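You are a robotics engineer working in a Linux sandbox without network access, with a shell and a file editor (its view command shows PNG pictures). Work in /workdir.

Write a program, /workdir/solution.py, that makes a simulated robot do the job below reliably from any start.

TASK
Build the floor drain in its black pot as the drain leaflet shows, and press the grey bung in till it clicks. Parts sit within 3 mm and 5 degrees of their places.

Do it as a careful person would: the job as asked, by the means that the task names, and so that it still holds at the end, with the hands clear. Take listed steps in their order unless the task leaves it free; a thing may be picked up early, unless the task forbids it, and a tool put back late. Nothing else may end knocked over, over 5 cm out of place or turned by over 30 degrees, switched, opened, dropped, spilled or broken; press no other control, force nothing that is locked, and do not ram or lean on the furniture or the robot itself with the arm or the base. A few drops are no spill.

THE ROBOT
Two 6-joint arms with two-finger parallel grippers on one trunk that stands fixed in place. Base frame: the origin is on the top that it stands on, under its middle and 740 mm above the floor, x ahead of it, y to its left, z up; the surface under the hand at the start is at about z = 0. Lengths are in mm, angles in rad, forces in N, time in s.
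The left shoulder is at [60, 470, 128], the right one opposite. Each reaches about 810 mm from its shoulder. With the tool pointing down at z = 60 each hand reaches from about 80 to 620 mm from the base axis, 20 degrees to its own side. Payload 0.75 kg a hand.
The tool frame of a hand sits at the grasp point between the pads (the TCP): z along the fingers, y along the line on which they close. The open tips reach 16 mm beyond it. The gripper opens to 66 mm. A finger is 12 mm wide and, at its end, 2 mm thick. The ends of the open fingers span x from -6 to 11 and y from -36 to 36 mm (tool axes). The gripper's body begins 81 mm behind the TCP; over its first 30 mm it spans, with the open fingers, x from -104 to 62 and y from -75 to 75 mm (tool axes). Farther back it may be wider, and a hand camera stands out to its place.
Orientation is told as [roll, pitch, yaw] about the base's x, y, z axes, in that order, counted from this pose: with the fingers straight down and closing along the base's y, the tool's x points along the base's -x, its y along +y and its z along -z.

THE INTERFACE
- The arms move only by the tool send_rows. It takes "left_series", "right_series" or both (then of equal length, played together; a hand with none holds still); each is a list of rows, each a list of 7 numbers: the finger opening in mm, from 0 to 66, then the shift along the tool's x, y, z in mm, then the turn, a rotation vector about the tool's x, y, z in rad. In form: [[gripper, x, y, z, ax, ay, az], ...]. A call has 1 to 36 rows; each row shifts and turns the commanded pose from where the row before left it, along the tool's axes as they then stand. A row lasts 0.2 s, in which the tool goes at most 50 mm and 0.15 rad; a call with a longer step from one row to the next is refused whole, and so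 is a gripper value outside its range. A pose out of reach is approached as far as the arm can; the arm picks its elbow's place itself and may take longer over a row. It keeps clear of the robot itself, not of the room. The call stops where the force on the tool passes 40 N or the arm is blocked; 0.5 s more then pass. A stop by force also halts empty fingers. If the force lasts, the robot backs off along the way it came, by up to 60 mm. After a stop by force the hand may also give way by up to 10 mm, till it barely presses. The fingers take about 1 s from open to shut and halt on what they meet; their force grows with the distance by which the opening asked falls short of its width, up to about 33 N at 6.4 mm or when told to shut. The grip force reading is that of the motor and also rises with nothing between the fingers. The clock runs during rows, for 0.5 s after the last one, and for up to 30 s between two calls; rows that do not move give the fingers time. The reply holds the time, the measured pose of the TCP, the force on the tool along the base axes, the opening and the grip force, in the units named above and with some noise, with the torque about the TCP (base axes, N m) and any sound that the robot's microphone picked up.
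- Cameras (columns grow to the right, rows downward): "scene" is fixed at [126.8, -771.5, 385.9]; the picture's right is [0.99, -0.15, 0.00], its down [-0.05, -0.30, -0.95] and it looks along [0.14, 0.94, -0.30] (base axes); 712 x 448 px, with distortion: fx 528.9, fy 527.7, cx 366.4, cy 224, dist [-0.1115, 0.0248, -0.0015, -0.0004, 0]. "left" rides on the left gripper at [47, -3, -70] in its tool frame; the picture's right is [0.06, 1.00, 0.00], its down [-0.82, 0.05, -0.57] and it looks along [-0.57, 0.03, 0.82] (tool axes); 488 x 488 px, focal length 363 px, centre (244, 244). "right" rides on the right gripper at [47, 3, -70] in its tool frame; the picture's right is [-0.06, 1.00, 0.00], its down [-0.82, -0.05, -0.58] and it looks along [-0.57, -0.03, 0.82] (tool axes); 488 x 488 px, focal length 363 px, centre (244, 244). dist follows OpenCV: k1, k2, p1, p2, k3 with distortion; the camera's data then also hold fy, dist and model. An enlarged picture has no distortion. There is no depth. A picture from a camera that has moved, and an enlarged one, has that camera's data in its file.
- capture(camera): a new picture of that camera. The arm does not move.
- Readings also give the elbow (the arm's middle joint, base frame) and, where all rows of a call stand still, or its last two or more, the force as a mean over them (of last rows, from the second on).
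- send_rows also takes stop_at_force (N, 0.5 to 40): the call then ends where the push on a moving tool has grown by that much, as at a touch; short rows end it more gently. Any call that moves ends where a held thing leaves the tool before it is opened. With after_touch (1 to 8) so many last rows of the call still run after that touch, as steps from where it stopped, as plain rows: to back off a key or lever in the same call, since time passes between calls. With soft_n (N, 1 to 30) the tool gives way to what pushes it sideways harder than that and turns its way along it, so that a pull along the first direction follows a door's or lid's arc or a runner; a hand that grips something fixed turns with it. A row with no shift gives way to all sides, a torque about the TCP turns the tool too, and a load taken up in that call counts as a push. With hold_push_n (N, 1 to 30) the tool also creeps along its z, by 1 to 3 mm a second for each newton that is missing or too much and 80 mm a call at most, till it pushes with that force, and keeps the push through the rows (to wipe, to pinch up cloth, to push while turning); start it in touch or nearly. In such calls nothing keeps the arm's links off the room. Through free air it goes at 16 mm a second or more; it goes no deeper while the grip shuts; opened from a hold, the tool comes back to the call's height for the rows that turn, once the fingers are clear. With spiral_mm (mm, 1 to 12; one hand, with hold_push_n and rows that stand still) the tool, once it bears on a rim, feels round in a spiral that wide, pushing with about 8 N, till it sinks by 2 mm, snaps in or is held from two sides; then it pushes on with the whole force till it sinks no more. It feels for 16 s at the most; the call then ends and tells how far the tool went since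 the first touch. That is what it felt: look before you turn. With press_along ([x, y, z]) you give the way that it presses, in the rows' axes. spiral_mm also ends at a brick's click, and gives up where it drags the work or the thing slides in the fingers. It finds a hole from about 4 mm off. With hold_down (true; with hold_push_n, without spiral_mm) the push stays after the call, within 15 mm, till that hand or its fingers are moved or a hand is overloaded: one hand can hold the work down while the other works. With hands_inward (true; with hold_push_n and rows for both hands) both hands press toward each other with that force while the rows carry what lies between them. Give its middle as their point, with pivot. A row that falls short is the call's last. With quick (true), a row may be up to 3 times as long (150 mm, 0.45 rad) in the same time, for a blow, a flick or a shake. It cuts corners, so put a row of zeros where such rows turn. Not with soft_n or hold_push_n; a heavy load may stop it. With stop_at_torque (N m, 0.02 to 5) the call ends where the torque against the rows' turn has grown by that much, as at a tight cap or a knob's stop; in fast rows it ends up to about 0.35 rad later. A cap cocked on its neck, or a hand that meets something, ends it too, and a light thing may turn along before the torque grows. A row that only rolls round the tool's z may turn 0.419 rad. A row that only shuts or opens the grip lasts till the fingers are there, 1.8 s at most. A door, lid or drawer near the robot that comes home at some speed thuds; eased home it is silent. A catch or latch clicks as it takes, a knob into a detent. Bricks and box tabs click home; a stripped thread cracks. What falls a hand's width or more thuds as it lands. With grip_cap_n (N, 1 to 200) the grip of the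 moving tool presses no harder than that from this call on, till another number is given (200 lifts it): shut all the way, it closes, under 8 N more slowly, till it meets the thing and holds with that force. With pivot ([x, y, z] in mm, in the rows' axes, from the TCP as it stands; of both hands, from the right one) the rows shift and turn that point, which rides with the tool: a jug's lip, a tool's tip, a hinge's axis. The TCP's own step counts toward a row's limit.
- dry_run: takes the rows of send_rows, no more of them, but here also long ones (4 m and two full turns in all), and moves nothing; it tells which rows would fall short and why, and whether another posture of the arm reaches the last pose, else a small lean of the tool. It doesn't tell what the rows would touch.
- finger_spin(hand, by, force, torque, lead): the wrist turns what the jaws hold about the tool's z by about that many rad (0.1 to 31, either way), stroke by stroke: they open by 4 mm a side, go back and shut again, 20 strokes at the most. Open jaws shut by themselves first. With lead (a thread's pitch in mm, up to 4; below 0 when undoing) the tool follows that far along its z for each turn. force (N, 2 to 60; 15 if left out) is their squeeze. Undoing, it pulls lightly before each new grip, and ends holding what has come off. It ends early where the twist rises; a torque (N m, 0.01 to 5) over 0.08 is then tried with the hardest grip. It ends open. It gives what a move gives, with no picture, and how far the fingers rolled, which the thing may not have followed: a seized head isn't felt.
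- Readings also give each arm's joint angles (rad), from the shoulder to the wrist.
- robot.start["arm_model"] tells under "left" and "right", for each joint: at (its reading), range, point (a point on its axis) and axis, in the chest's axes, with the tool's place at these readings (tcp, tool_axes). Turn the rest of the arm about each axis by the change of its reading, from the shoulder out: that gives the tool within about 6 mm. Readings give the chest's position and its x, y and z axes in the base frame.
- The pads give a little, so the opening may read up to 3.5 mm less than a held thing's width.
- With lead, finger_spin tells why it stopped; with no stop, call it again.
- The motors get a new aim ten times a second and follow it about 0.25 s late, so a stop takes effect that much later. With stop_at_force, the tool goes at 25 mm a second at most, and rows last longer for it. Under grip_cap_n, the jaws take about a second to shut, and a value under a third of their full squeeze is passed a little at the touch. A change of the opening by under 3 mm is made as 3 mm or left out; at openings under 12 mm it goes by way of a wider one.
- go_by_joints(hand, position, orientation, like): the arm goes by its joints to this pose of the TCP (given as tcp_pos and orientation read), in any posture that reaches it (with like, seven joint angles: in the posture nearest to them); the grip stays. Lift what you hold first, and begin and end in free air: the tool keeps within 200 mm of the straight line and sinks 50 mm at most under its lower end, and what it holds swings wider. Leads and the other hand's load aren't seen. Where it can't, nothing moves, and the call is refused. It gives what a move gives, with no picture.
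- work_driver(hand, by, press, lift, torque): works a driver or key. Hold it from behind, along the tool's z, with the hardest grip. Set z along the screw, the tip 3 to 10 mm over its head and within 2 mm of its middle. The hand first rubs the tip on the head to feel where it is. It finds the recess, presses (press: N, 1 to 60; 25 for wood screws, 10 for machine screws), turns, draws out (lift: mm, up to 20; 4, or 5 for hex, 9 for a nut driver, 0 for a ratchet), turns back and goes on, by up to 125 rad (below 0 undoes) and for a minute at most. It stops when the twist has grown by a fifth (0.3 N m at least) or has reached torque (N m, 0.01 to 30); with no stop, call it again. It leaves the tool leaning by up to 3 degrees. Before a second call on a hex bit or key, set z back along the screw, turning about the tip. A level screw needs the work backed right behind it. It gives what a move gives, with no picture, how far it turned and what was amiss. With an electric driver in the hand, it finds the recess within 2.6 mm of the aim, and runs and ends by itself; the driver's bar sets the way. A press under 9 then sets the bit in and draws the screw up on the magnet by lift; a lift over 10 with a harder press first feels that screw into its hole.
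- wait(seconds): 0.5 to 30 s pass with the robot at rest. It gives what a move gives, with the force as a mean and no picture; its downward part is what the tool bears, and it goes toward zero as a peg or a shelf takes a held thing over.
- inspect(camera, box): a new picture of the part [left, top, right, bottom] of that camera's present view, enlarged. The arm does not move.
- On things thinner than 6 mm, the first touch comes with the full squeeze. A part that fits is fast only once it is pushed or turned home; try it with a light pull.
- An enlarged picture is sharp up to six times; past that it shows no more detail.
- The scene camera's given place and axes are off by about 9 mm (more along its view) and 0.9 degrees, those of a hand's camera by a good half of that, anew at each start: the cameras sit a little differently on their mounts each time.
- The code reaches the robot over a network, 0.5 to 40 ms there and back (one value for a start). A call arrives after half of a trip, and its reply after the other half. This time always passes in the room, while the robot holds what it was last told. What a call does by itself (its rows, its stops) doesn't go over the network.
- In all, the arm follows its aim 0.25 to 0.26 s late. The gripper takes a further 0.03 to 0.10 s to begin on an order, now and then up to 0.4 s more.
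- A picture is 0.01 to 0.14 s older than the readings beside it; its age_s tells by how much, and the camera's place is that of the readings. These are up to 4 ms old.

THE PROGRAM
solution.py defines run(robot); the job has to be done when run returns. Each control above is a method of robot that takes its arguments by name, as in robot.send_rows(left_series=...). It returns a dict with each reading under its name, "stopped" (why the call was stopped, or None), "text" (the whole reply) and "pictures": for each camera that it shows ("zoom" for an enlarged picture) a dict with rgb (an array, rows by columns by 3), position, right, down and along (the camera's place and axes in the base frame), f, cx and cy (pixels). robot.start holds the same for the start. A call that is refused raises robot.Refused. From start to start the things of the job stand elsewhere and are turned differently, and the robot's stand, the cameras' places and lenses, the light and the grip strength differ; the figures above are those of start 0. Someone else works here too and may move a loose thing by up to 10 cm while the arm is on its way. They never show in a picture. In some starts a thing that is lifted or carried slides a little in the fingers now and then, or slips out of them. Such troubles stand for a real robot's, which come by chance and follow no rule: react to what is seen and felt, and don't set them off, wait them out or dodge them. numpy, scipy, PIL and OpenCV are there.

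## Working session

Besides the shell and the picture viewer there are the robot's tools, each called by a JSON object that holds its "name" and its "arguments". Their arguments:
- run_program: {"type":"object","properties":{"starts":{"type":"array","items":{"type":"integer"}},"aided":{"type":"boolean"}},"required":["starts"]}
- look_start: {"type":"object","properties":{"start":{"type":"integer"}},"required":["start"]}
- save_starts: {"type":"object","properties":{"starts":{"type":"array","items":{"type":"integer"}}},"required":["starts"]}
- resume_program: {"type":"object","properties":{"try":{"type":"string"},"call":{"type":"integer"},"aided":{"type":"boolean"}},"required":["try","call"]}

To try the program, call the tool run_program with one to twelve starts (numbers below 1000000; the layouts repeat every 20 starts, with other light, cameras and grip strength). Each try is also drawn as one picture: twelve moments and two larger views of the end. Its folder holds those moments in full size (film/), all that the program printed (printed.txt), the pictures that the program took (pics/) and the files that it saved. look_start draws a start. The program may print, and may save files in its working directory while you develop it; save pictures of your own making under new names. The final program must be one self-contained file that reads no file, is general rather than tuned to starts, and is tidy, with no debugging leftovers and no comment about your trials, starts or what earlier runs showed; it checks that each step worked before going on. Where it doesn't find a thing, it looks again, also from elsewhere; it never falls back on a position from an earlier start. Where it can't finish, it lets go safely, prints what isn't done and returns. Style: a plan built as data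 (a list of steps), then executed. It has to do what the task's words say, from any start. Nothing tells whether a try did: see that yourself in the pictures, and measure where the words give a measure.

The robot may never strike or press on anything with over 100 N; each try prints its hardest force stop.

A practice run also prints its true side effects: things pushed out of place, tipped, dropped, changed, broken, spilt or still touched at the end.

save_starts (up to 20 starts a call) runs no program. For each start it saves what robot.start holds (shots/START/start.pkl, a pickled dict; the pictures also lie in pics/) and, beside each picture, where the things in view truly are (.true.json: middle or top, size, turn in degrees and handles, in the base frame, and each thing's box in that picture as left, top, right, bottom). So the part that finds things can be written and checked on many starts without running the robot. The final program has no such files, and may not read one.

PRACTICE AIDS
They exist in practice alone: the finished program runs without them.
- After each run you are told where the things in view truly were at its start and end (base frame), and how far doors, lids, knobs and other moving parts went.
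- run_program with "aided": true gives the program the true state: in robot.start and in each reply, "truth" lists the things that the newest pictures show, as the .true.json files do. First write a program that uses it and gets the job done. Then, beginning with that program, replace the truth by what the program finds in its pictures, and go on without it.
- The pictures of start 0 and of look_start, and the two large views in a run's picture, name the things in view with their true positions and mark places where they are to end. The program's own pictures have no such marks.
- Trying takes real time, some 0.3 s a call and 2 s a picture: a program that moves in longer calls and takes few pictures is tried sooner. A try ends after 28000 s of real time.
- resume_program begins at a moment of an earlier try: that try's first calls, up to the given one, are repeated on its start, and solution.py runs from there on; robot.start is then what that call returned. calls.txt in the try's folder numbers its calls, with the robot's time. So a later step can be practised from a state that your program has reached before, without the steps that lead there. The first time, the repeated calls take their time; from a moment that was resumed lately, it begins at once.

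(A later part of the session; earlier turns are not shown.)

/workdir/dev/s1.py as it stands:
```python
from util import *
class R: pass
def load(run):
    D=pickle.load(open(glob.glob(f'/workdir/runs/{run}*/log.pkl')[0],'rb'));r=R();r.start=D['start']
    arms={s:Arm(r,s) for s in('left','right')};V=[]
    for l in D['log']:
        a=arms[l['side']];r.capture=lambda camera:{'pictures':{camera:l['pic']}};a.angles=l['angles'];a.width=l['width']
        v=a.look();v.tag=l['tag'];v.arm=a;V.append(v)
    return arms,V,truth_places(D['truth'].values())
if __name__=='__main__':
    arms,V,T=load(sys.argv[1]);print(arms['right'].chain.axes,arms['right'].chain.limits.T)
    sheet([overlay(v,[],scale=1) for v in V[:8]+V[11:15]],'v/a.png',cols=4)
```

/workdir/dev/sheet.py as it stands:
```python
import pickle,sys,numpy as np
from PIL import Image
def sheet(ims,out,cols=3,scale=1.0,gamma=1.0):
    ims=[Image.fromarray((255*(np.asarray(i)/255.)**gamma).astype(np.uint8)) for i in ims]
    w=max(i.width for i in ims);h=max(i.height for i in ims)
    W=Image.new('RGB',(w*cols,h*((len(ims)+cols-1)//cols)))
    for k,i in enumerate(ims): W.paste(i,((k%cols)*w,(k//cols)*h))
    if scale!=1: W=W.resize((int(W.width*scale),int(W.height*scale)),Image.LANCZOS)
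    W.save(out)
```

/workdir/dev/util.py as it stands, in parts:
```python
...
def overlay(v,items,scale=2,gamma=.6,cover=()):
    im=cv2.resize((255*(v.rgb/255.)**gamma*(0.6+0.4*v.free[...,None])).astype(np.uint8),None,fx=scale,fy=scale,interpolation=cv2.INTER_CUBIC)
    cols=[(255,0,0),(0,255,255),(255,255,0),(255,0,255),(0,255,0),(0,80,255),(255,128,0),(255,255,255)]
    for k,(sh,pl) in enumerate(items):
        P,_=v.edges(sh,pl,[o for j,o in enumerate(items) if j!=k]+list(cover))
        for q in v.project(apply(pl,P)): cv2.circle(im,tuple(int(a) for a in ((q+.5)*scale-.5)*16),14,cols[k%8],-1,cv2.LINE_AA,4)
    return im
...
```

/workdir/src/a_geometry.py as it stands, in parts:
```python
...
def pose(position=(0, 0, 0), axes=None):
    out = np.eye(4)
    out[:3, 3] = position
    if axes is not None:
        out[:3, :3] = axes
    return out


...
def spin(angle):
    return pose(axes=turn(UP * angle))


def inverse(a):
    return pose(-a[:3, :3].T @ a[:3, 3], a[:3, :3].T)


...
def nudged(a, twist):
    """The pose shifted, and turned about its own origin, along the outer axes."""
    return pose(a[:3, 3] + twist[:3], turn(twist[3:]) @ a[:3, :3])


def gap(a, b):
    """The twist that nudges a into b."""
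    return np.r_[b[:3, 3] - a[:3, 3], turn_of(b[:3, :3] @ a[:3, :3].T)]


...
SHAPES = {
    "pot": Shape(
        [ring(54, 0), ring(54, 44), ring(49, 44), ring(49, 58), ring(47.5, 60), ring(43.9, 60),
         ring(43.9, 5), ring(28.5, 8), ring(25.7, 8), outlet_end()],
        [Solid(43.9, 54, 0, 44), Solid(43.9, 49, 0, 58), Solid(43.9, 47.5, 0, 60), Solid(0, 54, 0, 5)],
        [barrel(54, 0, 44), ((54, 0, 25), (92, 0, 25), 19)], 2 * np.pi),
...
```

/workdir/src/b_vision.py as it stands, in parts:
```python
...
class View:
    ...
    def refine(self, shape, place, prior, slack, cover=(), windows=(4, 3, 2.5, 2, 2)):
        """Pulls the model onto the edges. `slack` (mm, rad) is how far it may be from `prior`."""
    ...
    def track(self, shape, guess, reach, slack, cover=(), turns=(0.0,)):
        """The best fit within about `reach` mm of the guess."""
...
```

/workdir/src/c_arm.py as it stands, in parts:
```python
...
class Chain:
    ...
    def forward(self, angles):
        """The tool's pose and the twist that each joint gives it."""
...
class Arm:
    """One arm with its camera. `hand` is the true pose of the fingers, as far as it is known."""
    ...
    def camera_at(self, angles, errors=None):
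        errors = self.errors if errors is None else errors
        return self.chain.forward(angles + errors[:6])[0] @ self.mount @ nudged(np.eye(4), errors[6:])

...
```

{"name": "run_program", "arguments": {"starts": [4,10,2,19,12,11], "aided": true}}

```text
start 4: the program ran to its end; ended at 90 s after 51 calls; force stops 0; side effects: none; picture: runs/009_start4/film.png
truly, at the start (base frame, mm): trap cup middle [193.0, 151.0, 33.0], turned 26.0 degrees; rubber collar middle [222.0, 314.0, 18.0], turned -95.0 degrees; square frame middle [420.0, 250.0, 28.0], turned -90.0 degrees; dip tube middle [255.0, -85.0, 40.0], turned -90.0 degrees; hair basket middle [245.0, -210.0, 19.0], turned -90.0 degrees; steel grate middle [415.0, -95.0, 26.0], turned -90.0 degrees; hose bung middle [334.0, -235.0, 25.0], turned 87.0 degrees; drain pot middle [329.0, 50.0, 40.0], turned -90.0 degrees; drain board middle [340.0, 50.0, 13.0], turned -90.0 degrees; microfibre cloth middle [409.0, -433.0, 20.0], its own corners [[382.0, -333.0, 3.0], [389.0, -473.0, 2.0], [377.0, -526.0, 27.0], [500.0, -321.0, 2.0]], 31% lying open; drain leaflet middle [618.0, -13.0, 133.0], turned -91.0 degrees
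truly, at the end (base frame, mm): trap cup middle [193.0, 151.0, 33.0], turned 26.0 degrees; rubber collar middle [222.0, 314.0, 18.0], turned -95.0 degrees; square frame middle [420.0, 250.0, 28.0], turned -90.0 degrees; dip tube middle [255.0, -85.0, 40.0], turned -90.0 degrees; hair basket middle [245.0, -210.0, 19.0], turned -90.0 degrees; steel grate middle [415.0, -95.0, 26.0], turned -90.0 degrees; hose bung middle [334.0, -235.0, 25.0], turned 87.0 degrees; microfibre cloth middle [409.0, -433.0, 20.0], its own corners [[382.0, -333.0, 3.0], [389.0, -473.0, 2.0], [377.0, -526.0, 27.0], [500.0, -321.0, 2.0]], 31% lying open; drain pot middle [329.0, 50.0, 40.0], turned -90.0 degrees; drain board middle [340.0, 50.0, 13.0], turned -90.0 degrees
02]
left_gripper_width: 65.9
left_grasp_force: 0.0
left_joint angles: [0.499, -0.55, 0.0, 1.974, -0.003, 1.721, 0.012]
left_elbow: [-33.1, 521.0, 4
park None
lookout None [-5.5  1.7 10.3 -1.5 -0.8 -0.3] [ -1. -14.  -2.   0.  -4.  -9.] [ 3. -7. -7. -5. -0. -9.] 
lookout None [ 1.  -1.4 -1.5  0.7 -0.   0.4] [-3. -8. -4.  0. -2. -5.] [ -1. -22.   1.   3.   4.  -1.] 
lookout None [-0.8  1.1  5.3 -0.5 -0.6  0.3] [ -3. -14.  -9.   0.   0.  -1.] [ -7.   0. -17.   5.   6.   2.] 
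lookout None [ 0.9 -1.7 -3.4  1.   0.7  0.1] [ 5. -5. -4.  0. -1.  9.] [  9. -18.   4.   2.   4.  12.] 
pot None [ 1.1  0.5  7.1 -1.1 -0.3 -0.2] [  2. -14.  -7.   3.  -0.   0.] [  3.  -1. -15.   1.  -5.  -3.] 
pot None [ 1.9  0.7  4.1 -0.2 -0.6  0.2] [  1. -18.  -9.  -1.   2.   4.] [  4.  -2. -16.  -2.  -2.   7.] 
pot None [-1.1  1.2 -2.4  0.3  0.2 -0.5] [  1. -18.  -4.   1.   0.  -5.] [  2. -36.   4.  -1.  -6.  -8.] 
pot None [ 2.3 -1.3  3.5 -0.5 -0.7  0.4] [  1. -20. -11.  -2.  -1.  -0.] [ -2.  -2. -18.  -0.   4.   0.] 
pot None [-2.5  1.2 -4.1  0.5  0.5  0.1] [  3. -17.  -4.  -2.  -1.   3.] [  1. -35.   3.   2.  -6.   2.] 
pot None [ 1.1 -1.6  3.1 -0.8 -0.2  0.1] [  1. -20.  -7.   1.  -3.   2.] [  4.  -2. -15.  -1.  -0.  -0.] 
pot None [ 0.6  1.2 -4.   0.6  0.2  0.1] [  1. -16.  -4.  -1.  -5.   4.] [ -3. -32.   3.   1. -10.   7.] 
park None
lookout None [-1.3 -3.5 12.1  1.7 -0.5 -0. ] [ -1. -17.  -2.   2.  -2.  -1.] [ 1. -9. -9. -1.  4. -4.] 
lookout None [ 0.2  2.  -2.2 -0.9 -0.4  0.2] [ 6. -9. -3. -3. -1.  1.] [ 10. -22.   2.  -3.   5.   5.] 
lookout None [ 0.4 -1.7  4.6  0.6 -0.5 -0.2] [  1. -14.  -8.  -3.   0.   0.] [ -3.   1. -16.   3.   6.   2.] 
lookout None [ 2.4  1.9 -4.5 -0.9  0.9 -0.2] [ 1. -3. -1. -3. -3.  2.] [  4. -14.   7.   0.  -0.   5.] 
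pot None [-1.4 -0.4 11.8  1.5 -0.5  0.3] [  1. -18.  -2.  -3.  -4.  -2.] [ 5. -9. -8. -4. -0. -5.] 
pot None [ 1.5 -0.6  6.3  0.7 -0.2 -0.5] [ -1. -26.  -0.  -3.  -6.   2.] [  1. -12.  -5.   2.  -2.   5.] 
pot None [-1.2  0.  -2.  -0.2  0.3  0.4] [ -1. -24.   1.   0.  -6.  -5.] [ -1. -42.   7.  -2. -11.  -9.] 
pot None [-0.3  0.5  3.2  0.1 -0.3 -0.3] [  0. -22. -15.  -1.   4.  -1.] [ -2.  -2. -23.   2.  10.  -1.] 
pot None [-1.6 -2.4 -3.8 -0.2 -0.1  0. ] [  1. -25.   4.  -2.  -9.  -2.] [ -2. -46.  12.   1. -15.  -4.] 
pot None [-0.1  0.3  3.7  0.6 -0.   0. ] [  1. -30.   5.   1. -11.  -2.] [  2. -14.  -1.  -1.  -7.  -5.] 
pot None [ 0.  -0.4 -2.  -0.5  0.3 -0.2] [  1. -26.   4.   0.  -7.   0.] [ -2. -43.   9.   4. -10.   4.] 
park None

start 10: the program ran to its end; ended at 88 s after 51 calls; force stops 0; side effects: none; picture: runs/009_start10/film.png
truly, at the start (base frame, mm): trap cup middle [118.0, 78.0, 29.0], turned -32.0 degrees; rubber collar middle [227.0, 394.0, 16.0], turned -78.0 degrees; square frame middle [288.0, 215.0, 28.0], turned 116.0 degrees; dip tube middle [205.0, -85.0, 40.0], turned -90.0 degrees; hair basket middle [195.0, -210.0, 19.0], turned -90.0 degrees; steel grate middle [365.0, -95.0, 26.0], turned -90.0 degrees; hose bung middle [411.0, -224.0, 25.0], turned 25.0 degrees; drain pot middle [279.0, 50.0, 40.0], turned -90.0 degrees; drain board middle [290.0, 50.0, 13.0], turned -90.0 degrees; drain leaflet middle [566.0, 53.0, 133.0], turned -90.0 degrees; microfibre cloth middle [359.0, -433.0, 20.0], its own corners [[332.0, -333.0, 3.0], [339.0, -473.0, 2.0], [327.0, -526.0, 27.0], [450.0, -321.0, 2.0]], 31% lying open
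truly, at the end (base frame, mm): trap cup middle [118.0, 78.0, 29.0], turned -32.0 degrees; rubber collar middle [227.0, 394.0, 16.0], turned -78.0 degrees; square frame middle [288.0, 215.0, 28.0], turned 116.0 degrees; dip tube middle [205.0, -85.0, 40.0], turned -90.0 degrees; hair basket middle [195.0, -210.0, 19.0], turned -90.0 degrees; steel grate middle [365.0, -95.0, 26.0], turned -90.0 degrees; hose bung middle [411.0, -224.0, 25.0], turned 25.0 degrees; microfibre cloth middle [359.0, -433.0, 20.0], its own corners [[332.0, -333.0, 3.0], [339.0, -473.0, 2.0], [327.0, -526.0, 27.0], [450.0, -321.0, 2.0]], 31% lying open; drain pot middle [279.0, 50.0, 40.0], turned -90.0 degrees; drain board middle [290.0, 50.0, 13.0], turned -90.0 degrees
t_gripper_width: 65.9
left_grasp_force: 0.0
left_joint angles: [0.494, -0.543, 0.0, 1.974, -0.002, 1.719, 0.01]
left_elbow: [-32.0, 519.0, 41
park None
lookout None [-5.7  1.6  8.7 -1.2 -0.5 -0. ] [  3. -15.  -2.   2.  -1.  -5.] [ 6. -6. -6. -1.  3. -3.] 
lookout None [ 1.1 -1.8 -0.4  0.3 -0.2  0.5] [  2. -11.  -5.   0.  -1.   2.] [  4. -26.  -1.   3.   5.   5.] 
lookout None [-0.1  1.   3.7 -0.2 -0.5  0.2] [  1. -14.  -9.  -1.   2.   3.] [ -3.   2. -17.   2.   8.   7.] 
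lookout None [ 3.4 -1.1 -2.5  0.6  0.8 -0.1] [-5. -3. -8. -1.  0. -4.] [ -6. -15.  -2.   1.   4.  -7.] 
pot None [-3.3  0.4  6.  -0.9 -0.2  0.2] [ -0. -15.  -6.   1.  -0.   1.] [  4.  -3. -11.  -1.  -5.   1.] 
pot None [-0.6  0.6  2.6 -0.1 -0.4  0.1] [  2. -19.  -6.   1.   1.   6.] [  6.  -3. -11.  -2.  -3.   9.] 
pot None [ 1.2  1.5 -1.3  0.1  0.1  0.2] [ -0. -19.  -3.   2.  -1.   5.] [  0. -38.   5.  -2.  -7.   2.] 
pot None [ 0.4  0.3  2.3 -0.4 -0.3 -0.4] [ -0. -24.  -1.  -0.  -3.  -1.] [-3. -8. -6.  3.  1. -4.] 
pot None [-0.3  0.  -2.1  0.1  0.3 -0. ] [ -1. -21.  -0.   3.  -4.  -4.] [ -4. -38.   6.   9.  -9.  -8.] 
pot None [ 1.5 -0.7  2.8 -0.1 -0.3 -0. ] [ -1. -21.  -8.   1.   1.  -5.] [  2.  -2. -16.  -4.   7.  -7.] 
pot None [-0.4  1.3 -2.1  0.6  0.3  0.3] [ -1. -18.  -7.  -0.   4.   0.] [ -5. -36.  -1.   3.   1.   3.] 
park None
lookout None [-2.  -0.2  7.9  1.2 -0.6  0.2] [  5. -10. -12.  -1.  -1.  -1.] [  9.   4. -20.  -6.   5.  -3.] 
lookout None [ 1.5 -0.2 -2.2 -0.3  0.1 -0.3] [ 0. -8. -7. -1. -3. -2.] [  0. -27.   1.   3.   1.  -0.] 
lookout None [-1.6 -1.   3.9  0.  -0.2 -0.3] [  1. -12. -11.  -1.   5.   3.] [ -2.   5. -19.   3.  12.   7.] 
lookout None [ 0.9  1.3 -2.9 -0.7  0.6  0.1] [ 5. -5. -7. -1.  4.  6.] [  9. -19.   0.   2.   9.   9.] 
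pot None [ 1.9  0.6  7.9  1.4 -0.4 -0. ] [  2. -13. -10.  -1.   4.   3.] [  3.  -0. -18.  -3.   4.   0.] 
pot None [ 1.9  0.1  4.   0.9 -0.4  0.1] [  1. -21.  -5.  -1.  -3.   1.] [ 3. -7. -8. -0. -3.  1.] 
pot None [-1.1  0.   2.1  0.2  0.1 -0.2] [  1. -24.  -5.   1.  -2.   3.] [  1. -44.   1.  -3.  -6.   2.] 
pot None [-0.   0.4  0.8  0.1  0.   0.2] [  1. -23.  -8.   1.  -1.  -1.] [ -2.  -4. -15.   5.   5.  -4.] 
pot None [-0.8 -1.1 -0.7 -0.2 -0.1  0. ] [  2. -25.  -4.  -1.  -1.   1.] [ -0. -45.   4.   1.  -7.  -0.] 
pot None [ 0.9  0.9 -0.   0.1  0.   0.2] [  2. -22.  -9.  -1.  -0.  -3.] [  4.  -1. -17.  -4.   5.  -7.] 
pot None [ 0.2 -1.  -1.5 -0.3 -0.1 -0.6] [  2. -22.  -7.  -4.  -1.   7.] [ -0. -41.   1.  -2.  -7.  10.] 
park None

start 2: the program ran to its end; ended at 91 s after 51 calls; force stops 0; side effects: none; picture: runs/009_start2/film.png
truly, at the start (base frame, mm): trap cup middle [203.0, 30.0, 33.0], turned 120.0 degrees; rubber collar middle [198.0, 167.0, 18.0], turned -34.0 degrees; square frame middle [384.0, 140.0, 28.0], turned -61.0 degrees; dip tube middle [255.0, -185.0, 40.0], turned -90.0 degrees; hair basket middle [245.0, -310.0, 19.0], turned -90.0 degrees; steel grate middle [415.0, -195.0, 26.0], turned -90.0 degrees; hose bung middle [483.0, -327.0, 25.0], turned -145.0 degrees; drain pot middle [329.0, -50.0, 40.0], turned -90.0 degrees; drain board middle [340.0, -50.0, 13.0], turned -90.0 degrees; drain leaflet middle [619.0, 18.0, 133.0], turned -90.0 degrees; microfibre cloth middle [409.0, -533.0, 20.0], its own corners [[382.0, -433.0, 3.0], [389.0, -573.0, 2.0], [377.0, -626.0, 27.0], [500.0, -421.0, 2.0]], 31% lying open
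truly, at the end (base frame, mm): trap cup middle [203.0, 30.0, 33.0], turned 120.0 degrees; rubber collar middle [198.0, 167.0, 18.0], turned -34.0 degrees; square frame middle [384.0, 140.0, 28.0], turned -61.0 degrees; dip tube middle [255.0, -185.0, 40.0], turned -90.0 degrees; hair basket middle [245.0, -310.0, 19.0], turned -90.0 degrees; steel grate middle [415.0, -195.0, 26.0], turned -90.0 degrees; hose bung middle [483.0, -327.0, 25.0], turned -145.0 degrees; microfibre cloth middle [409.0, -533.0, 20.0], its own corners [[382.0, -433.0, 3.0], [389.0, -573.0, 2.0], [377.0, -626.0, 27.0], [500.0, -421.0, 2.0]], 31% lying open; drain pot middle [329.0, -50.0, 40.0], turned -90.0 degrees; drain board middle [340.0, -50.0, 13.0], turned -90.0 degrees
dth: 66.0
left_grasp_force: 0.1
left_joint angles: [0.494, -0.545, 0.0, 1.972, -0.002, 1.723, 0.01]
left_elbow: [-32.1, 518.9, 41
park None
lookout None [-4.7  1.5  9.6 -1.5 -0.5 -0. ] [ -1. -16.  -2.   2.  -4.  -7.] [ 3. -7. -7. -0. -0. -6.] 
lookout None [ 0.5 -1.3 -1.5  0.5 -0.1  0.5] [ -1. -10.  -2.   2.  -3.   1.] [  2. -26.   3.   5.   2.   4.] 
lookout None [-0.3  0.4  5.1 -0.4 -0.6  0. ] [ -0. -14. -12.   1.   1.   2.] [ -3.   3. -20.   4.   8.   5.] 
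lookout None [ 1.7 -1.1 -2.9  0.9  0.7 -0.1] [ 3. -5. -9.  1.  1.  3.] [  7. -18.  -1.  -0.   6.   6.] 
pot None [ 0.2  1.2  8.3 -1.1 -0.4 -0.3] [  2. -16.  -8.   1.  -1.  -4.] [  4.  -5. -13.  -1.   3.  -7.] 
pot None [ 1.3  0.5  4.7 -0.2 -0.2  0.7] [  1. -19. -15.   1.   6.   5.] [  3.  -1. -23.   1.  13.   8.] 
pot None [-1.1  1.1  1.5 -0.3 -0.  -0.7] [  1. -24.  -7.   3.   1.  -9.] [ -1. -47.   1.   1.  -6. -12.] 
pot None [ 1.8 -0.3  0.8  0.1 -0.4  0.5] [  0. -19. -26.  -1.  10.  -5.] [ -3.   4. -33.   1.  16.  -4.] 
pot None [-1.5  3.5 -2.3  0.3  0.2 -0. ] [ -0. -23.  -9.   0.   6.  -6.] [ -4. -45.  -1.   5.  -0. -10.] 
pot None [ 1.  -1.6  1.1 -0.4  0.1  0.3] [ -0. -20. -21.   4.   8.  -4.] [  0.   1. -28.   2.  14.  -5.] 
pot None [-0.   2.9 -1.6  0.3 -0.1  0.2] [ -1. -24.  -8.   1.   3.  -2.] [ -5. -45.  -0.   3.  -3.   1.] 
park None
lookout None [-0.4 -3.  10.9  1.4 -0.5  0.1] [  2. -13.  -9.   0.   2.   0.] [  5.  -2. -16.  -4.   9.  -3.] 
lookout None [ 0.6  2.4 -2.8 -0.7 -0.1  0.1] [ 5. -4. -9. -2.  1.  1.] [  8. -18.  -3.  -0.   5.   3.] 
lookout None [-1.2 -2.7  4.9  0.7 -0.8 -0.3] [  1. -16.  -6.  -2.  -1.   1.] [ -3.  -5. -10.   2.   2.   4.] 
lookout None [ 1.8  1.2 -2.  -0.9  0.9  0.1] [ 1. -4. -6. -2.  1.  1.] [  4. -15.  -0.   0.   7.   3.] 
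pot None [-0.7  0.1  7.7  1.1 -0.5  0.1] [  2. -16.  -7.  -2.  -1.  -0.] [  5.  -4. -13.  -5.  -7.  -3.] 
pot None [ 0.4 -1.7  4.1  0.  -0.2 -0.1] [  1. -21.  -7.  -2.   4.   1.] [  3.  -5. -13.  -3.   2.   4.] 
pot None [-1.   0.1 -3.2 -0.1  0.3 -0.1] [  1. -18.  -5.  -0.   1.   2.] [  1. -35.   3.  -3.  -6.  -0.] 
pot None [ 0.9  0.8  3.3  0.2 -0.7 -0. ] [  3. -21.  -7.  -5.   0.   5.] [  1.  -4. -15.  -5.   5.   4.] 
pot None [-0.2 -1.  -3.3 -0.1  0.5  0.1] [ -1. -18.  -4.   3.  -1.  -4.] [ -5. -35.   4.   8.  -7.  -8.] 
pot None [ 1.1  1.   3.7  0.2 -0.5  0. ] [  0. -20. -11.  -1.   1.  -3.] [  4.  -2. -18.  -7.   7.  -4.] 
pot None [-1.8 -1.3 -3.1 -0.4  0.4 -0.2] [  1. -19.  -4.  -1.   1.   2.] [ -2. -37.   4.   3.  -4.   5.] 
park None

start 19: the program ran to its end; ended at 89 s after 51 calls; force stops 0; side effects: none; picture: runs/009_start19/film.png
truly, at the start (base frame, mm): trap cup middle [209.0, 17.0, 33.0], turned -151.0 degrees; square frame middle [420.0, 200.0, 28.0], turned -90.0 degrees; dip tube middle [255.0, -135.0, 40.0], turned -90.0 degrees; hair basket middle [245.0, -260.0, 19.0], turned -90.0 degrees; steel grate middle [369.0, -189.0, 24.0], turned 91.0 degrees; hose bung middle [230.0, -327.0, 25.0], turned -66.0 degrees; drain pot middle [329.0, 0.0, 40.0], turned -90.0 degrees; drain board middle [340.0, 0.0, 13.0], turned -90.0 degrees; drain leaflet middle [610.0, 0.0, 133.0], turned -90.0 degrees; microfibre cloth middle [409.0, -483.0, 20.0], its own corners [[382.0, -383.0, 3.0], [389.0, -523.0, 2.0], [377.0, -576.0, 27.0], [500.0, -371.0, 2.0]], 31% lying open
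truly, at the end (base frame, mm): trap cup middle [209.0, 17.0, 33.0], turned -151.0 degrees; rubber collar middle [161.0, 242.0, 15.0], turned 145.0 degrees; square frame middle [420.0, 200.0, 28.0], turned -90.0 degrees; dip tube middle [255.0, -135.0, 40.0], turned -90.0 degrees; hair basket middle [245.0, -260.0, 19.0], turned -90.0 degrees; steel grate middle [369.0, -189.0, 24.0], turned 91.0 degrees; hose bung middle [230.0, -327.0, 25.0], turned -66.0 degrees; microfibre cloth middle [409.0, -483.0, 20.0], its own corners [[382.0, -383.0, 3.0], [389.0, -523.0, 2.0], [377.0, -576.0, 27.0], [500.0, -371.0, 2.0]], 31% lying open
.9
left_grasp_force: 0.1
left_joint angles: [0.489, -0.548, 0.0, 1.972, 0.0, 1.724, 0.007]
left_elbow: [-32.8, 519.8, 415.0
park None
lookout None [-2.   3.2 11.6 -1.5 -0.4  0.2] [ -2. -13.  -6.   3.  -1.  -2.] [  1.  -5. -14.   1.   5.  -3.] 
lookout None [ 0.7  0.5 -2.8  0.7  0.1  0. ] [ -3. -10.  -1.   2.  -0.  -3.] [ -2. -27.   7.   5.   5.  -2.] 
lookout None [-0.3  0.1  5.6 -0.5 -1.   0.2] [ -2. -16.  -9.  -0.   1.   1.] [ -4.  -1. -17.   3.   6.   5.] 
lookout None [ 1.8 -0.2 -3.9  1.   1.1 -0.1] [-6. -6. -2. -0.  1. -4.] [ -5. -18.   6.   2.   6.  -5.] 
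pot None [-1.8 -2.3 10.1 -1.2 -0.5 -0.2] [ -1. -14. -14.  -0.   4.  -3.] [  3.  -1. -22.  -3.   2.  -4.] 
pot None [-0.4 -0.   3.9 -0.5 -0.3  0.2] [ -0. -20. -12.  -0.   4.   1.] [  3.  -6. -16.  -0.   0.   4.] 
pot None [-0.8  2.1 -3.8  0.3  0.2 -0.3] [ -0. -20.  -2.   1.  -1.  -4.] [ -1. -39.   6.  -2.  -7.  -7.] 
pot None [-0.2 -1.5  4.4 -0.3 -0.4 -0.1] [  2. -22. -11.  -1.   3.  -3.] [ -0.  -4. -19.   2.  10.  -5.] 
pot None [-1.1  1.  -3.2  0.1  0.1  0.1] [  2. -22.  -3.  -0.  -4.  -2.] [ -1. -41.   5.   4. -10.  -5.] 
pot None [ 0.7 -0.4  2.8 -0.2  0.1  0.2] [  1. -21. -11.   1.   3.  -2.] [  3.  -2. -19.  -1.   9.  -4.] 
pot None [-0.1  1.5 -4.6  0.4  0.1  0.4] [  1. -20.  -1.  -1.  -4.   4.] [ -2. -38.   7.   1. -10.   7.] 
park None
lookout None [-2.  -2.  10.   1.4 -0.5  0.1] [  1. -13.  -7.   1.  -1.  -0.] [  5.  -2. -15.  -2.   4.  -2.] 
lookout None [ 0.6  0.8 -2.8 -0.7  0.2 -0. ] [-1. -7. -5.  1. -1. -2.] [  0. -22.   2.   7.   4.  -0.] 
lookout None [-1.  -3.3  5.9  0.4 -0.9 -0.2] [ -3. -17.  -5.  -1.  -0.  -2.] [ -7.  -6. -11.   1.   6.  -0.] 
lookout None [ 2.1  2.6 -2.7 -1.   1.  -0.2] [-1. -4. -5. -1.  0.  4.] [  3. -13.   1.   3.   5.   8.] 
pot None [-1.6 -0.5 10.4  1.4 -0.5  0.2] [  0. -18.  -4.  -1.  -1.   3.] [  4.  -9. -10.  -2.  -6.  -1.] 
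pot None [ 0.5  0.7  4.3  0.5 -0.2 -0. ] [  0. -22.  -7.  -1.  -1.   3.] [  3.  -5. -15.   0.   2.   6.] 
pot None [ 0.7 -0.3 -2.4 -0.5  0.2 -0.2] [  0. -17. -10.  -1.   4.   3.] [ -2. -32.  -7.  -4.   1.   1.] 
pot None [ 1.1  0.7  3.8  0.6 -0.2  0.1] [ -1. -20. -12.  -0.   2.   1.] [ -5.  -4. -20.   4.   7.  -3.] 
pot None [-0.8 -0.9 -3.1 -0.4  0.3  0.3] [ -1. -17. -11.   1.   4.  -5.] [ -4. -34.  -4.   6.  -0.  -8.] 
pot None [-0.1  1.4  2.9  0.5 -0.3 -0.2] [ -0. -20. -12.   1.   2.  -2.] [  4.  -4. -18.  -3.   5.  -2.] 
pot None [-1.3 -0.3 -3.2 -0.4  0.3 -0.3] [  1. -18.  -9.   1.   1.   4.] [ -1. -36.  -1.   4.  -4.   8.] 
park None

start 12: the program ran to its end; ended at 87 s after 51 calls; force stops 0; side effects: none; picture: runs/009_start12/film.png
truly, at the start (base frame, mm): trap cup middle [156.0, 114.0, 33.0], turned 85.0 degrees; rubber collar middle [164.0, 250.0, 18.0], turned 66.0 degrees; square frame middle [358.0, 209.0, 28.0], turned -85.0 degrees; dip tube middle [205.0, -85.0, 40.0], turned -90.0 degrees; hair basket middle [195.0, -210.0, 19.0], turned -90.0 degrees; steel grate middle [356.0, -133.0, 26.0], turned -23.0 degrees; hose bung middle [235.0, -300.0, 15.0], turned -16.0 degrees; drain pot middle [279.0, 50.0, 40.0], turned -90.0 degrees; drain board middle [290.0, 50.0, 13.0], turned -90.0 degrees; drain leaflet middle [560.0, 50.0, 133.0], turned -90.0 degrees; microfibre cloth middle [359.0, -433.0, 20.0], its own corners [[332.0, -333.0, 3.0], [339.0, -473.0, 2.0], [327.0, -526.0, 27.0], [450.0, -321.0, 2.0]], 31% lying open
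truly, at the end (base frame, mm): trap cup middle [156.0, 114.0, 33.0], turned 85.0 degrees; rubber collar middle [164.0, 250.0, 18.0], turned 66.0 degrees; square frame middle [358.0, 209.0, 28.0], turned -85.0 degrees; dip tube middle [205.0, -85.0, 40.0], turned -90.0 degrees; hair basket middle [195.0, -210.0, 19.0], turned -90.0 degrees; steel grate middle [356.0, -133.0, 26.0], turned -23.0 degrees; hose bung middle [235.0, -300.0, 15.0], turned -16.0 degrees; microfibre cloth middle [359.0, -433.0, 20.0], its own corners [[332.0, -333.0, 3.0], [339.0, -473.0, 2.0], [327.0, -526.0, 27.0], [450.0, -321.0, 2.0]], 31% lying open; drain pot middle [279.0, 50.0, 40.0], turned -90.0 degrees; drain board middle [290.0, 50.0, 13.0], turned -90.0 degrees
dth: 65.9
left_grasp_force: 0.1
left_joint angles: [0.476, -0.545, 0.0, 1.974, 0.002, 1.721, -0.01]
left_elbow: [-32.9, 517.9, 41
park None
lookout None [-1.3  2.6  8.9 -1.5 -0.4  0. ] [  4. -15.  -2.   3.  -3.   5.] [ 6. -5. -7.  0.  0.  3.] 
lookout None [ 1.6  0.2 -0.4  0.7 -0.1 -0.1] [  2. -10.  -4.  -1.   3.   2.] [  4. -26.   0.   1.  10.   3.] 
lookout None [ 0.6  1.1  4.4 -0.5 -0.5  0.2] [ -1. -14. -11.  -1.   5.   2.] [ -5.   2. -19.   3.  11.   5.] 
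lookout None [ 1.8 -2.2 -3.8  0.5  0.6 -0.1] [ 1. -5. -6. -1.  0.  2.] [  5. -19.   2.   4.   2.   5.] 
pot None [-1.1 -0.4  5.5 -0.8 -0.2 -0.2] [  2. -13.  -7.  -1.   0.   0.] [  5.   1. -14.  -2.  -4.  -3.] 
pot None [ 1.5 -0.5  3.9 -0.4 -0.   0.4] [ -1. -15. -13.  -0.   4.   2.] [  1.   2. -21.   5.   1.   5.] 
pot None [-1.3  1.1 -2.4  0.3  0.2  0. ] [ -1. -15.  -9.   0.   3.   3.] [  0. -33.  -2.  -3.  -3.   1.] 
pot None [ 0.6  0.3  3.3 -0.3 -0.3 -0.3] [ -1. -19. -10.  -2.   4.  -0.] [ -4.  -2. -17.   1.   9.  -4.] 
pot None [-0.9  0.6 -1.9  0.   0.2  0.2] [ -1. -18.  -6.   0.   1.   0.] [ -4. -37.   2.   6.  -6.  -2.] 
pot None [-0.7 -2.5  2.9 -0.5 -0.  -0.1] [  0. -19. -11.   3.   1.  -1.] [  4.  -1. -19.   1.   6.  -3.] 
pot None [-0.4  1.  -2.1  0.6  0.1  0.1] [  2. -18. -10.   0.   3.   4.] [ -1. -35.  -3.   2.  -1.   7.] 
park None
lookout None [ 0.2 -3.  11.   1.9 -0.7 -0.2] [ -0. -13.  -5.   1.  -1.  -0.] [  1.  -5. -12.  -3.   2.  -3.] 
lookout None [ 0.9  1.7 -3.1 -0.6  0.2  0.1] [-2. -6. -4.  1. -2. -3.] [  1. -20.   3.   4.   2.  -3.] 
lookout None [-1.9 -0.4  6.2  0.8 -0.9 -0.1] [ -0. -17.  -5.   2.  -4.   0.] [ -3.  -5. -12.   6.   0.   4.] 
lookout None [ 2.4 -0.4 -2.1 -1.3  1.1  0.1] [-4. -4. -5. -2.  3. -5.] [ -3. -14.   0.  -1.  10.  -7.] 
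pot None [-1.9  2.2  9.8  1.7 -0.2  0. ] [ -2. -14.  -8.   1.   3.  -4.] [  2.  -3. -16.   0.   2.  -6.] 
pot None [ 0.2  1.2  5.7  0.8 -0.3 -0.3] [ -2. -20.  -9.   1.   1.   1.] [  2.  -5. -16.   3.   4.   5.] 
pot None [-1.2 -1.3 -1.6 -0.4  0.2  0.5] [ -2. -20.  -6.   3.   2.  -7.] [ -3. -39.   1.   1.  -3. -10.] 
pot None [-0.2  0.8  3.2  0.2 -0.6 -0.1] [  1. -23.  -9.  -1.   2.  -4.] [ -1.  -5. -17.   1.   8.  -5.] 
pot None [-1.2 -0.8 -2.9 -0.1  0.2 -0.2] [  1. -22.  -2.   0.  -4.  -2.] [ -1. -41.   6.   5. -10.  -3.] 
pot None [ 2.   0.9  4.4  0.2 -0.2 -0.4] [  0. -21. -18.  -1.   6.   1.] [  3.  -1. -26.  -6.  13.   0.] 
pot None [-2.1 -2.3 -4.3 -0.7  0.4 -0.1] [  1. -21.  -7.  -2.   6.   4.] [ -1. -40.   1.   2.   1.   7.] 
park None

start 11: the program ran to its end; ended at 90 s after 51 calls; force stops 0; side effects: none; picture: runs/009_start11/film.png
truly, at the start (base frame, mm): trap cup middle [164.0, -36.0, 28.0], turned -171.0 degrees; rubber collar middle [209.0, 192.0, 18.0], turned 160.0 degrees; square frame middle [420.0, 200.0, 28.0], turned -90.0 degrees; dip tube middle [255.0, -135.0, 40.0], turned -90.0 degrees; hair basket middle [245.0, -260.0, 19.0], turned -90.0 degrees; steel grate middle [415.0, -145.0, 26.0], turned -90.0 degrees; hose bung middle [439.0, -271.0, 25.0], turned 121.0 degrees; drain pot middle [329.0, 0.0, 40.0], turned -90.0 degrees; drain board middle [340.0, 0.0, 13.0], turned -90.0 degrees; drain leaflet middle [610.0, 0.0, 133.0], turned -90.0 degrees; microfibre cloth middle [409.0, -483.0, 20.0], its own corners [[382.0, -383.0, 3.0], [389.0, -523.0, 2.0], [377.0, -576.0, 27.0], [500.0, -371.0, 2.0]], 31% lying open
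truly, at the end (base frame, mm): trap cup middle [164.0, -36.0, 28.0], turned -171.0 degrees; rubber collar middle [209.0, 192.0, 18.0], turned 160.0 degrees; square frame middle [420.0, 200.0, 28.0], turned -90.0 degrees; dip tube middle [255.0, -135.0, 40.0], turned -90.0 degrees; hair basket middle [245.0, -260.0, 19.0], turned -90.0 degrees; steel grate middle [415.0, -145.0, 26.0], turned -90.0 degrees; hose bung middle [439.0, -271.0, 25.0], turned 121.0 degrees; microfibre cloth middle [409.0, -483.0, 20.0], its own corners [[382.0, -383.0, 3.0], [389.0, -523.0, 2.0], [377.0, -576.0, 27.0], [500.0, -371.0, 2.0]], 31% lying open
idth: 66.0
left_grasp_force: 0.1
left_joint angles: [0.496, -0.545, 0.0, 1.974, -0.002, 1.719, 0.007]
left_elbow: [-32.1, 520.2, 
park None
lookout None [-2.7  1.9  9.9 -1.4 -0.6  0.1] [ -5. -14.  -7.   1.  -0.  -4.] [ -1.  -3. -15.  -3.   5.  -4.] 
lookout None [ 1.5 -1.2 -2.1  0.7 -0.2 -0.1] [-5. -7. -8. -3.  1. -6.] [ -2. -22.  -2.  -2.   6.  -5.] 
lookout None [-1.5 -0.3  5.5 -0.5 -0.4  0.2] [ -4. -12. -17.   0.   7.  -1.] [ -7.   4. -25.   5.  13.   2.] 
lookout None [ 2.1 -1.4 -5.   0.8  0.7  0. ] [-4. -3. -7.  0.  2. -1.] [ -2. -16.   1.   2.   4.   1.] 
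pot None [-2.4 -0.7  9.2 -1.3 -0.4 -0.2] [ -2. -15.  -8.   3.   1.  -2.] [  2.  -4. -14.   1.  -5.  -5.] 
pot None [-0.1 -1.2  5.3 -0.5 -0.6  0.2] [  1. -19. -12.  -1.   1.   5.] [  5.  -3. -19.  -1.   3.   8.] 
pot None [-0.2  2.3 -0.3  0.2 -0.  -0.3] [  1. -22.  -6.  -1.   0.  -1.] [  1. -43.   2.  -5.  -5.  -5.] 
pot None [ 1.6 -0.4  2.6 -0.2 -0.2  0. ] [  0. -22. -13.  -2.   4.  -2.] [ -3.  -3. -21.   1.  10.  -5.] 
pot None [-1.2  1.4 -2.5  0.1  0.4  0.1] [ -1. -22.  -7.   3.   2.  -4.] [ -5. -41.   1.   8.  -4.  -7.] 
pot None [ 1.  -1.5  1.2  0.  -0.3 -0. ] [ -0. -19. -17.  -0.   6.  -3.] [  4.   1. -25.  -5.  12.  -4.] 
pot None [-1.4  1.2 -3.7  0.4  0.4  0.1] [  0. -18.  -9.   1.   4.  -2.] [ -3. -37.  -1.   5.  -2.   2.] 
park None
lookout None [-1.7 -1.3  8.6  1.2 -0.4 -0.2] [ -2. -13.  -6.   2.  -1.  -1.] [  2.  -1. -13.  -1.   5.  -1.] 
lookout None [ 1.3 -0.  -1.5 -0.5 -0.1 -0. ] [ -3. -10.  -5.  -1.   0.  -2.] [ -1. -27.   2.   2.   6.  -1.] 
lookout None [-1.   0.5  4.3  0.1 -0.5 -0.2] [ -0. -13. -12.  -2.   5.   5.] [ -1.   4. -20.   2.  11.   8.] 
lookout None [ 3.   0.1 -3.4 -0.6  0.7  0.3] [-6. -4. -8. -2.  2. -7.] [ -8. -17.  -0.  -2.   5. -10.] 
pot None [-3.5 -0.7  6.2  1.1 -0.1 -0.2] [ -4. -17.  -1.   2.  -4.  -2.] [ -0.  -7.  -3.   1. -10.  -2.] 
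pot None [-0.9  0.7  4.5  0.4 -0.3  0.2] [ -1. -22.  -3.   2.  -4.  -2.] [  3.  -6. -10.   2.  -6.  -0.] 
pot None [-2.3 -0.3  1.9 -0.   0.2  0.3] [ -1. -25.  -2.   5.  -0.  -7.] [  1. -46.   4.   3.  -3. -10.] 
pot None [ 0.4 -0.1 -0.1 -0.1 -0.5 -0.3] [ -0. -26.  -1.   1.  -3.  -2.] [-2. -8. -5.  2.  1. -2.] 
pot None [-0.1  0.9 -0.1 -0.  -0.1  0. ] [  1. -25.  -2.  -1.  -3.  -1.] [ -1. -43.   3.   2.  -8.  -2.] 
pot None [ 0.2  0.2  0.8  0.   0.1 -0.2] [  1. -24.  -5.   1.  -0.   0.] [  3.  -5. -13.  -3.   6.  -1.] 
pot None [ 0.6 -0.5 -1.5 -0.1  0.2 -0.1] [ -1. -23.  -4.   1.  -1.   0.] [ -5. -41.   3.   6.  -6.   3.] 
park None
```

```bash
cd /workdir && cat > dev/mv2.py <<'E'
from util import *
import re
from s1 import R
rows=[]
for d in glob.glob('runs/009*'):
    D=pickle.load(open(d+'/log.pkl','rb'));r=R();r.start=D['start'];arms={s:Arm(r,s) for s in('left','right')}
    lines=[l for l in open(d+'/printed.txt') if l.startswith(('lookout','pot'))]
    prev=None
    for l,t in zip(D['log'],lines):
        lag=np.array(re.findall(r'\[([^\]]*)\]',t)[2].split(),float)
        ch=arms[l['side']].chain;q=l['angles']
        if prev is not None and prev['side']==l['side']:
            T,J=ch.forward(q);Tw=T[:3,3]-T[:3,2]*200
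            rows.append((lag,q-prev['angles'],J[2],np.hypot(*(Tw-arms[l['side']].shoulder)[:2])))
        prev=l
lag=np.array([r[0] for r in rows]);dq=np.array([r[1] for r in rows]);lev=np.array([r[2] for r in rows]);rw=np.array([r[3] for r in rows])
for j in range(6):
    ok=abs(dq[:,j])>.06;s=np.sign(dq[ok,j])
    for nm,x in(('tcp lever',np.abs(lev[ok,j])/500),('wrist reach',rw[ok]/500)):
        A=np.c_[np.ones(ok.sum()),x,s,s*x];c=np.linalg.lstsq(A,lag[ok,j],rcond=None)[0]
        print(j,nm,ok.sum(),c,(lag[ok,j]-A@c).std(),x.min(),x.max())
E
python dev/mv2.py; head -c 600 runs/009_start4/printed.txt; grep -c . runs/009_start4/calls.txt; head -5 runs/009_start4/calls.txt
```

```text
0 tcp lever 81 [-0.02  0.    2.8   0.  ] 2.2077305256924076 0.0 0.0
0 wrist reach 81 [-2.57  3.11  3.68 -0.98] 2.153567796799801 0.5072013788404407 1.1239959109942192
1 tcp lever 120 [ -0.65 -23.43   7.97  11.88] 3.077661413707703 0.22102182102256224 1.0731580245374401
1 wrist reach 120 [  4.41 -30.76   4.56  17.91] 3.1355925946434273 0.31243055315154256 1.1239959109942192
2 tcp lever 120 [-14.17  12.79  11.91  -5.49] 4.766239873702994 0.48308059854321855 0.6658693826594946
2 wrist reach 120 [-5.65 -1.01  5.8   3.89] 4.777153990506597 0.31243055315154256 1.1239959109942192
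3 tcp lever 60 [-0.89 52.58  2.   18.8 ] 2.433112991638168 0.00047739597915655454 0.04524680185952127
3 wrist reach 60 [ 3.83 -3.94  5.6  -3.49] 2.528860086464298 0.672779299252938 1.1239959109942192
4 tcp lever 98 [  1.43   2.88   5.51 -18.49] 4.917826748732978 0.00048448787126556867 0.10191091620449812
4 wrist reach 98 [ 7.3  -7.45 -4.34 11.42] 4.42316638699004 0.3142307789331388 1.1239959109942192
5 tcp lever 81 [      1.58 -176936.62       5.12 -154592.3 ] 3.518017978616079 1.6693949830531853e-08 3.619009313018917e-05
5 wrist reach 81 [-5.13  6.4  -2.66  7.84] 3.5309564210324837 0.31243055315154256 1.1239959109942192
anchor [ 1.  2.  1. -0. -1. -1.] clock: 0.8
left_tcp_pos: [274.1, 95.0, 275.2]
left_orientation: [0.014, 0.008, -0.002]
left_wrist_force: [1.2, -1.7, 1.6]
left_torque: [0.03, 0.03, 0.0]
left_gripper_width: 65.9
left_grasp_force: 0.0
left_joint angles: [1.051, 0.3, 0.0, 1.009, 0.002, 1.85, 1.051]
left_elbow: [132.0, 344.1, 397.1]
ri
park None
anchor [-0.  2.  0.  1. -0. -0.] clock: 5.9
left_tcp_pos: [227.2, 379.6, 258.5]
left_orientation: [0.003, 0.005, -0.485]
left_wrist_force: [3.4, -2.9, 2.7]
left_torque: [-0.08, -0.05, 0.02]
left_gripper_width: 65.9
left_grasp_force: 0.0
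left_joint angles: 51
1 0.0 s capture
2 0.8 s go_by_joints
3 5.2 s send_rows
4 5.9 s go_by_joints
5 9.6 s send_rows
```

```bash
cd /workdir && cat > dev/s2.py <<'E'
from s1 import *
def cal(obs,pot0,arms):
    names=list(arms)
    def potof(x): return pose(x[24:27])@spin(x[27])
    def res(x):
        out=[x[:24]/np.tile([.03,.03,.03,.05,.05,.05,3.5,3.5,5,.008,.008,.008],2),[(x[26]-10)/2]]
        for v,place in obs:
            i=names.index(v.arm.side);seen=v.arm.camera_at(v.angles,x[12*i:12*i+12])@place
            up=pose([0,0,40]);out.append(gap(potof(x)@up,seen@up)/[.7,.7,.7,.005,.005,.04])
        return np.concatenate(out)
    r=least_squares(res,np.r_[np.zeros(24),pot0[:3,3],0],loss='soft_l1',f_scale=2,x_scale=np.r_[np.tile([.01]*6+[3]*3+[.01]*3,2),3,3,3,.01])
    for i,n in enumerate(names): arms[n].errors=r.x[12*i:12*i+12]
    return potof(r.x),r.fun[25:].reshape(-1,6)
if __name__=='__main__':
  ims=[]
  for run in sys.argv[1:]:
    arms,V,T=load(run);obs=[]
    for v in V:
        if v.tag=='pot':
            g=inverse(v.arm.camera_at(v.angles))@T['pot']
            f=v.track(SHAPES['pot'],g,35,(30,.1));f=v.refine(SHAPES['pot'],f.place,f.place,(5,.05));obs.append((v,f.place));v.sc=f.score
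            if len(ims)<6 and len(obs)%2: ims.append(overlay(v,[(SHAPES['pot'],f.place)],1)[80:420,80:440])
    t=time.time();pot,res=cal(obs,T['pot'],arms)
    print(run,np.round([o[0].sc for o in obs],2),gap(T['pot'],pot)*[1,1,1,57,57,57],res.std(0),time.time()-t)
    for a in arms.values(): print('   ',a.errors*([57]*6+[1]*3+[57]*3),gap(np.eye(4),a.mount@nudged(np.eye(4),a.errors[6:])@a.fingers)*[1,1,1,57,57,57],len(a.finger_fits))
    pickle.dump({s:a.errors for s,a in arms.items()},open(glob.glob(f'runs/{run}*')[0]+'/err.pkl','wb'))
  sheet(ims,'v/a.png',cols=3,scale=1.6)
E
python dev/s2.py 008_start8 009_start4 009_start10 009_start2 009_start19 009_start12 009_start11
```

```text
008_start8 [0.81 0.76 0.46 0.69 0.76 0.75 0.79 0.79 0.75 0.45 0.74] [-1.6   3.93 -1.27  0.    0.    1.57] [0.6  0.88 1.03 1.94 0.45 0.49] 0.9358530044555664
    [-1.13 -0.35  0.32  0.52  3.12 -2.46 -1.77  4.36  1.55 -0.14 -0.67 -0.3 ] [ 0.05 -0.58 -0.1   0.48  0.1   0.19] 5
    [ 1.92  0.39 -0.02 -3.21 -2.51  6.53 -1.27  2.42 -8.01  0.54  0.34  0.42] [ 0.08  1.85 -5.05 -0.35  0.52 -0.32] 5
009_start4 [0.81 0.79 0.77 0.5  0.77 0.45 0.8  0.8  0.75 0.72 0.74 0.76 0.76 0.79] [ 4.05 -1.35 -0.44  0.    0.    0.08] [0.6  0.56 1.34 1.76 1.28 0.22] 1.207869291305542
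    [-0.56  0.16 -0.68  1.62 -0.39  0.72  1.6  -1.21  5.2  -0.02 -0.09 -0.11] [ 1.09  0.29  1.07  0.32 -0.14  0.37] 5
    [-0.09  0.4  -0.2  -0.29 -0.5  -0.02 -0.24  1.96  9.41  0.58 -0.32 -0.21] [ 0.28 -0.86 -1.59  0.06  0.33 -0.16] 5
009_start10 [0.79 0.76 0.72 0.75 0.73 0.75 0.77 0.52 0.75 0.72 0.39 0.36 0.56 0.78] [ 6.42 -0.69  0.51  0.    0.    0.62] [0.34 0.63 0.34 2.72 1.66 0.51] 1.110898733139038
    [ 0.23  0.44 -0.8   0.15 -1.67  2.79  5.89  3.05  8.21  0.15 -0.15 -0.27] [-0.06  0.07 -0.63  0.18  0.13 -0.24] 5
    [ 1.11  0.72 -0.66 -1.76 -3.13 -0.19 -2.5   2.17  2.18  0.3  -0.12 -0.05] [-0.03  0.71 -4.82 -0.44  0.16  0.24] 5
009_start2 [0.47 0.77 0.5  0.4  0.39 0.39 0.79 0.79 0.32 0.34 0.33 0.33 0.36 0.36] [-12.01  -2.06   1.85   0.     0.     3.68] [3.31 3.31 6.27 3.04 4.83 1.16] 0.8770227432250977
    [  1.68  -0.96  -1.23   0.3    0.16   5.32  -2.83 -13.42  21.07  -0.11  -0.16  -0.2 ] [ 3.27  0.08  9.65  0.12 -0.13  0.24] 5
    [  1.5    0.79  -0.78  -3.13   0.59  -2.27   1.12  -0.31 -12.32  -0.04   0.19   0.04] [ 4.24  2.84 -3.44 -0.47 -0.01 -0.02] 5
009_start19 [0.84 0.49 0.77 0.59 0.8  0.8  0.83 0.83 0.8  0.78 0.77 0.82 0.79 0.83] [-3.3   2.74 -0.65  0.    0.    0.35] [0.36 0.28 0.78 0.3  1.21 0.51] 0.9515721797943115
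    [-1.04 -0.37  0.23  1.63  2.45 -0.5   0.36  2.41  3.25 -0.86  0.05  0.04] [ 0.99  0.66  0.96 -0.01 -0.73  0.46] 5
    [-1.49  0.07  0.25  4.21  1.08 -1.13 -1.36  2.33 -3.33 -0.29 -0.74 -0.47] [-0.18 -1.5  -0.02  0.29 -0.22  0.08] 5
009_start12 [0.8  0.76 0.75 0.49 0.75 0.74 0.52 0.75 0.71 0.68 0.66 0.73 0.73 0.75] [ 5.81 -0.73  1.26  0.    0.   -0.75] [0.46 0.84 1.16 1.75 1.39 0.42] 0.7983353137969971
    [-0.19  0.85 -1.17 -0.18 -0.2  -1.5  -3.81 -5.9  -5.59  0.75  0.09  0.17] [ 0.42  0.52 -2.63  0.02  0.39  0.01] 5
    [ -1.15   0.23   0.01   1.24   0.43   0.5    0.34  -5.27 -11.28  -0.17  -0.02  -0.01] [-0.61 -0.9  -2.67 -0.09 -0.09 -0.11] 5
009_start11 [0.8  0.74 0.73 0.33 0.73 0.49 0.79 0.81 0.75 0.72 0.71 0.75 0.74 0.77] [-2.44 -0.24 -0.42  0.    0.    3.31] [1.31 1.   1.6  1.44 2.32 0.69] 1.0523951053619385
    [-0.82 -0.87 -0.1   2.51  1.6  -0.56 -0.52 -0.42  3.81  0.56  0.39  0.29] [-0.3  -2.45  3.39  0.06  0.51 -0.08] 5
    [  0.66   0.01   0.23  -1.37  -0.08  -3.99   6.3    0.83 -12.9    0.39   0.17  -0.07] [ 0.65 -0.09 -0.65 -0.15  0.18 -0.28] 5
```

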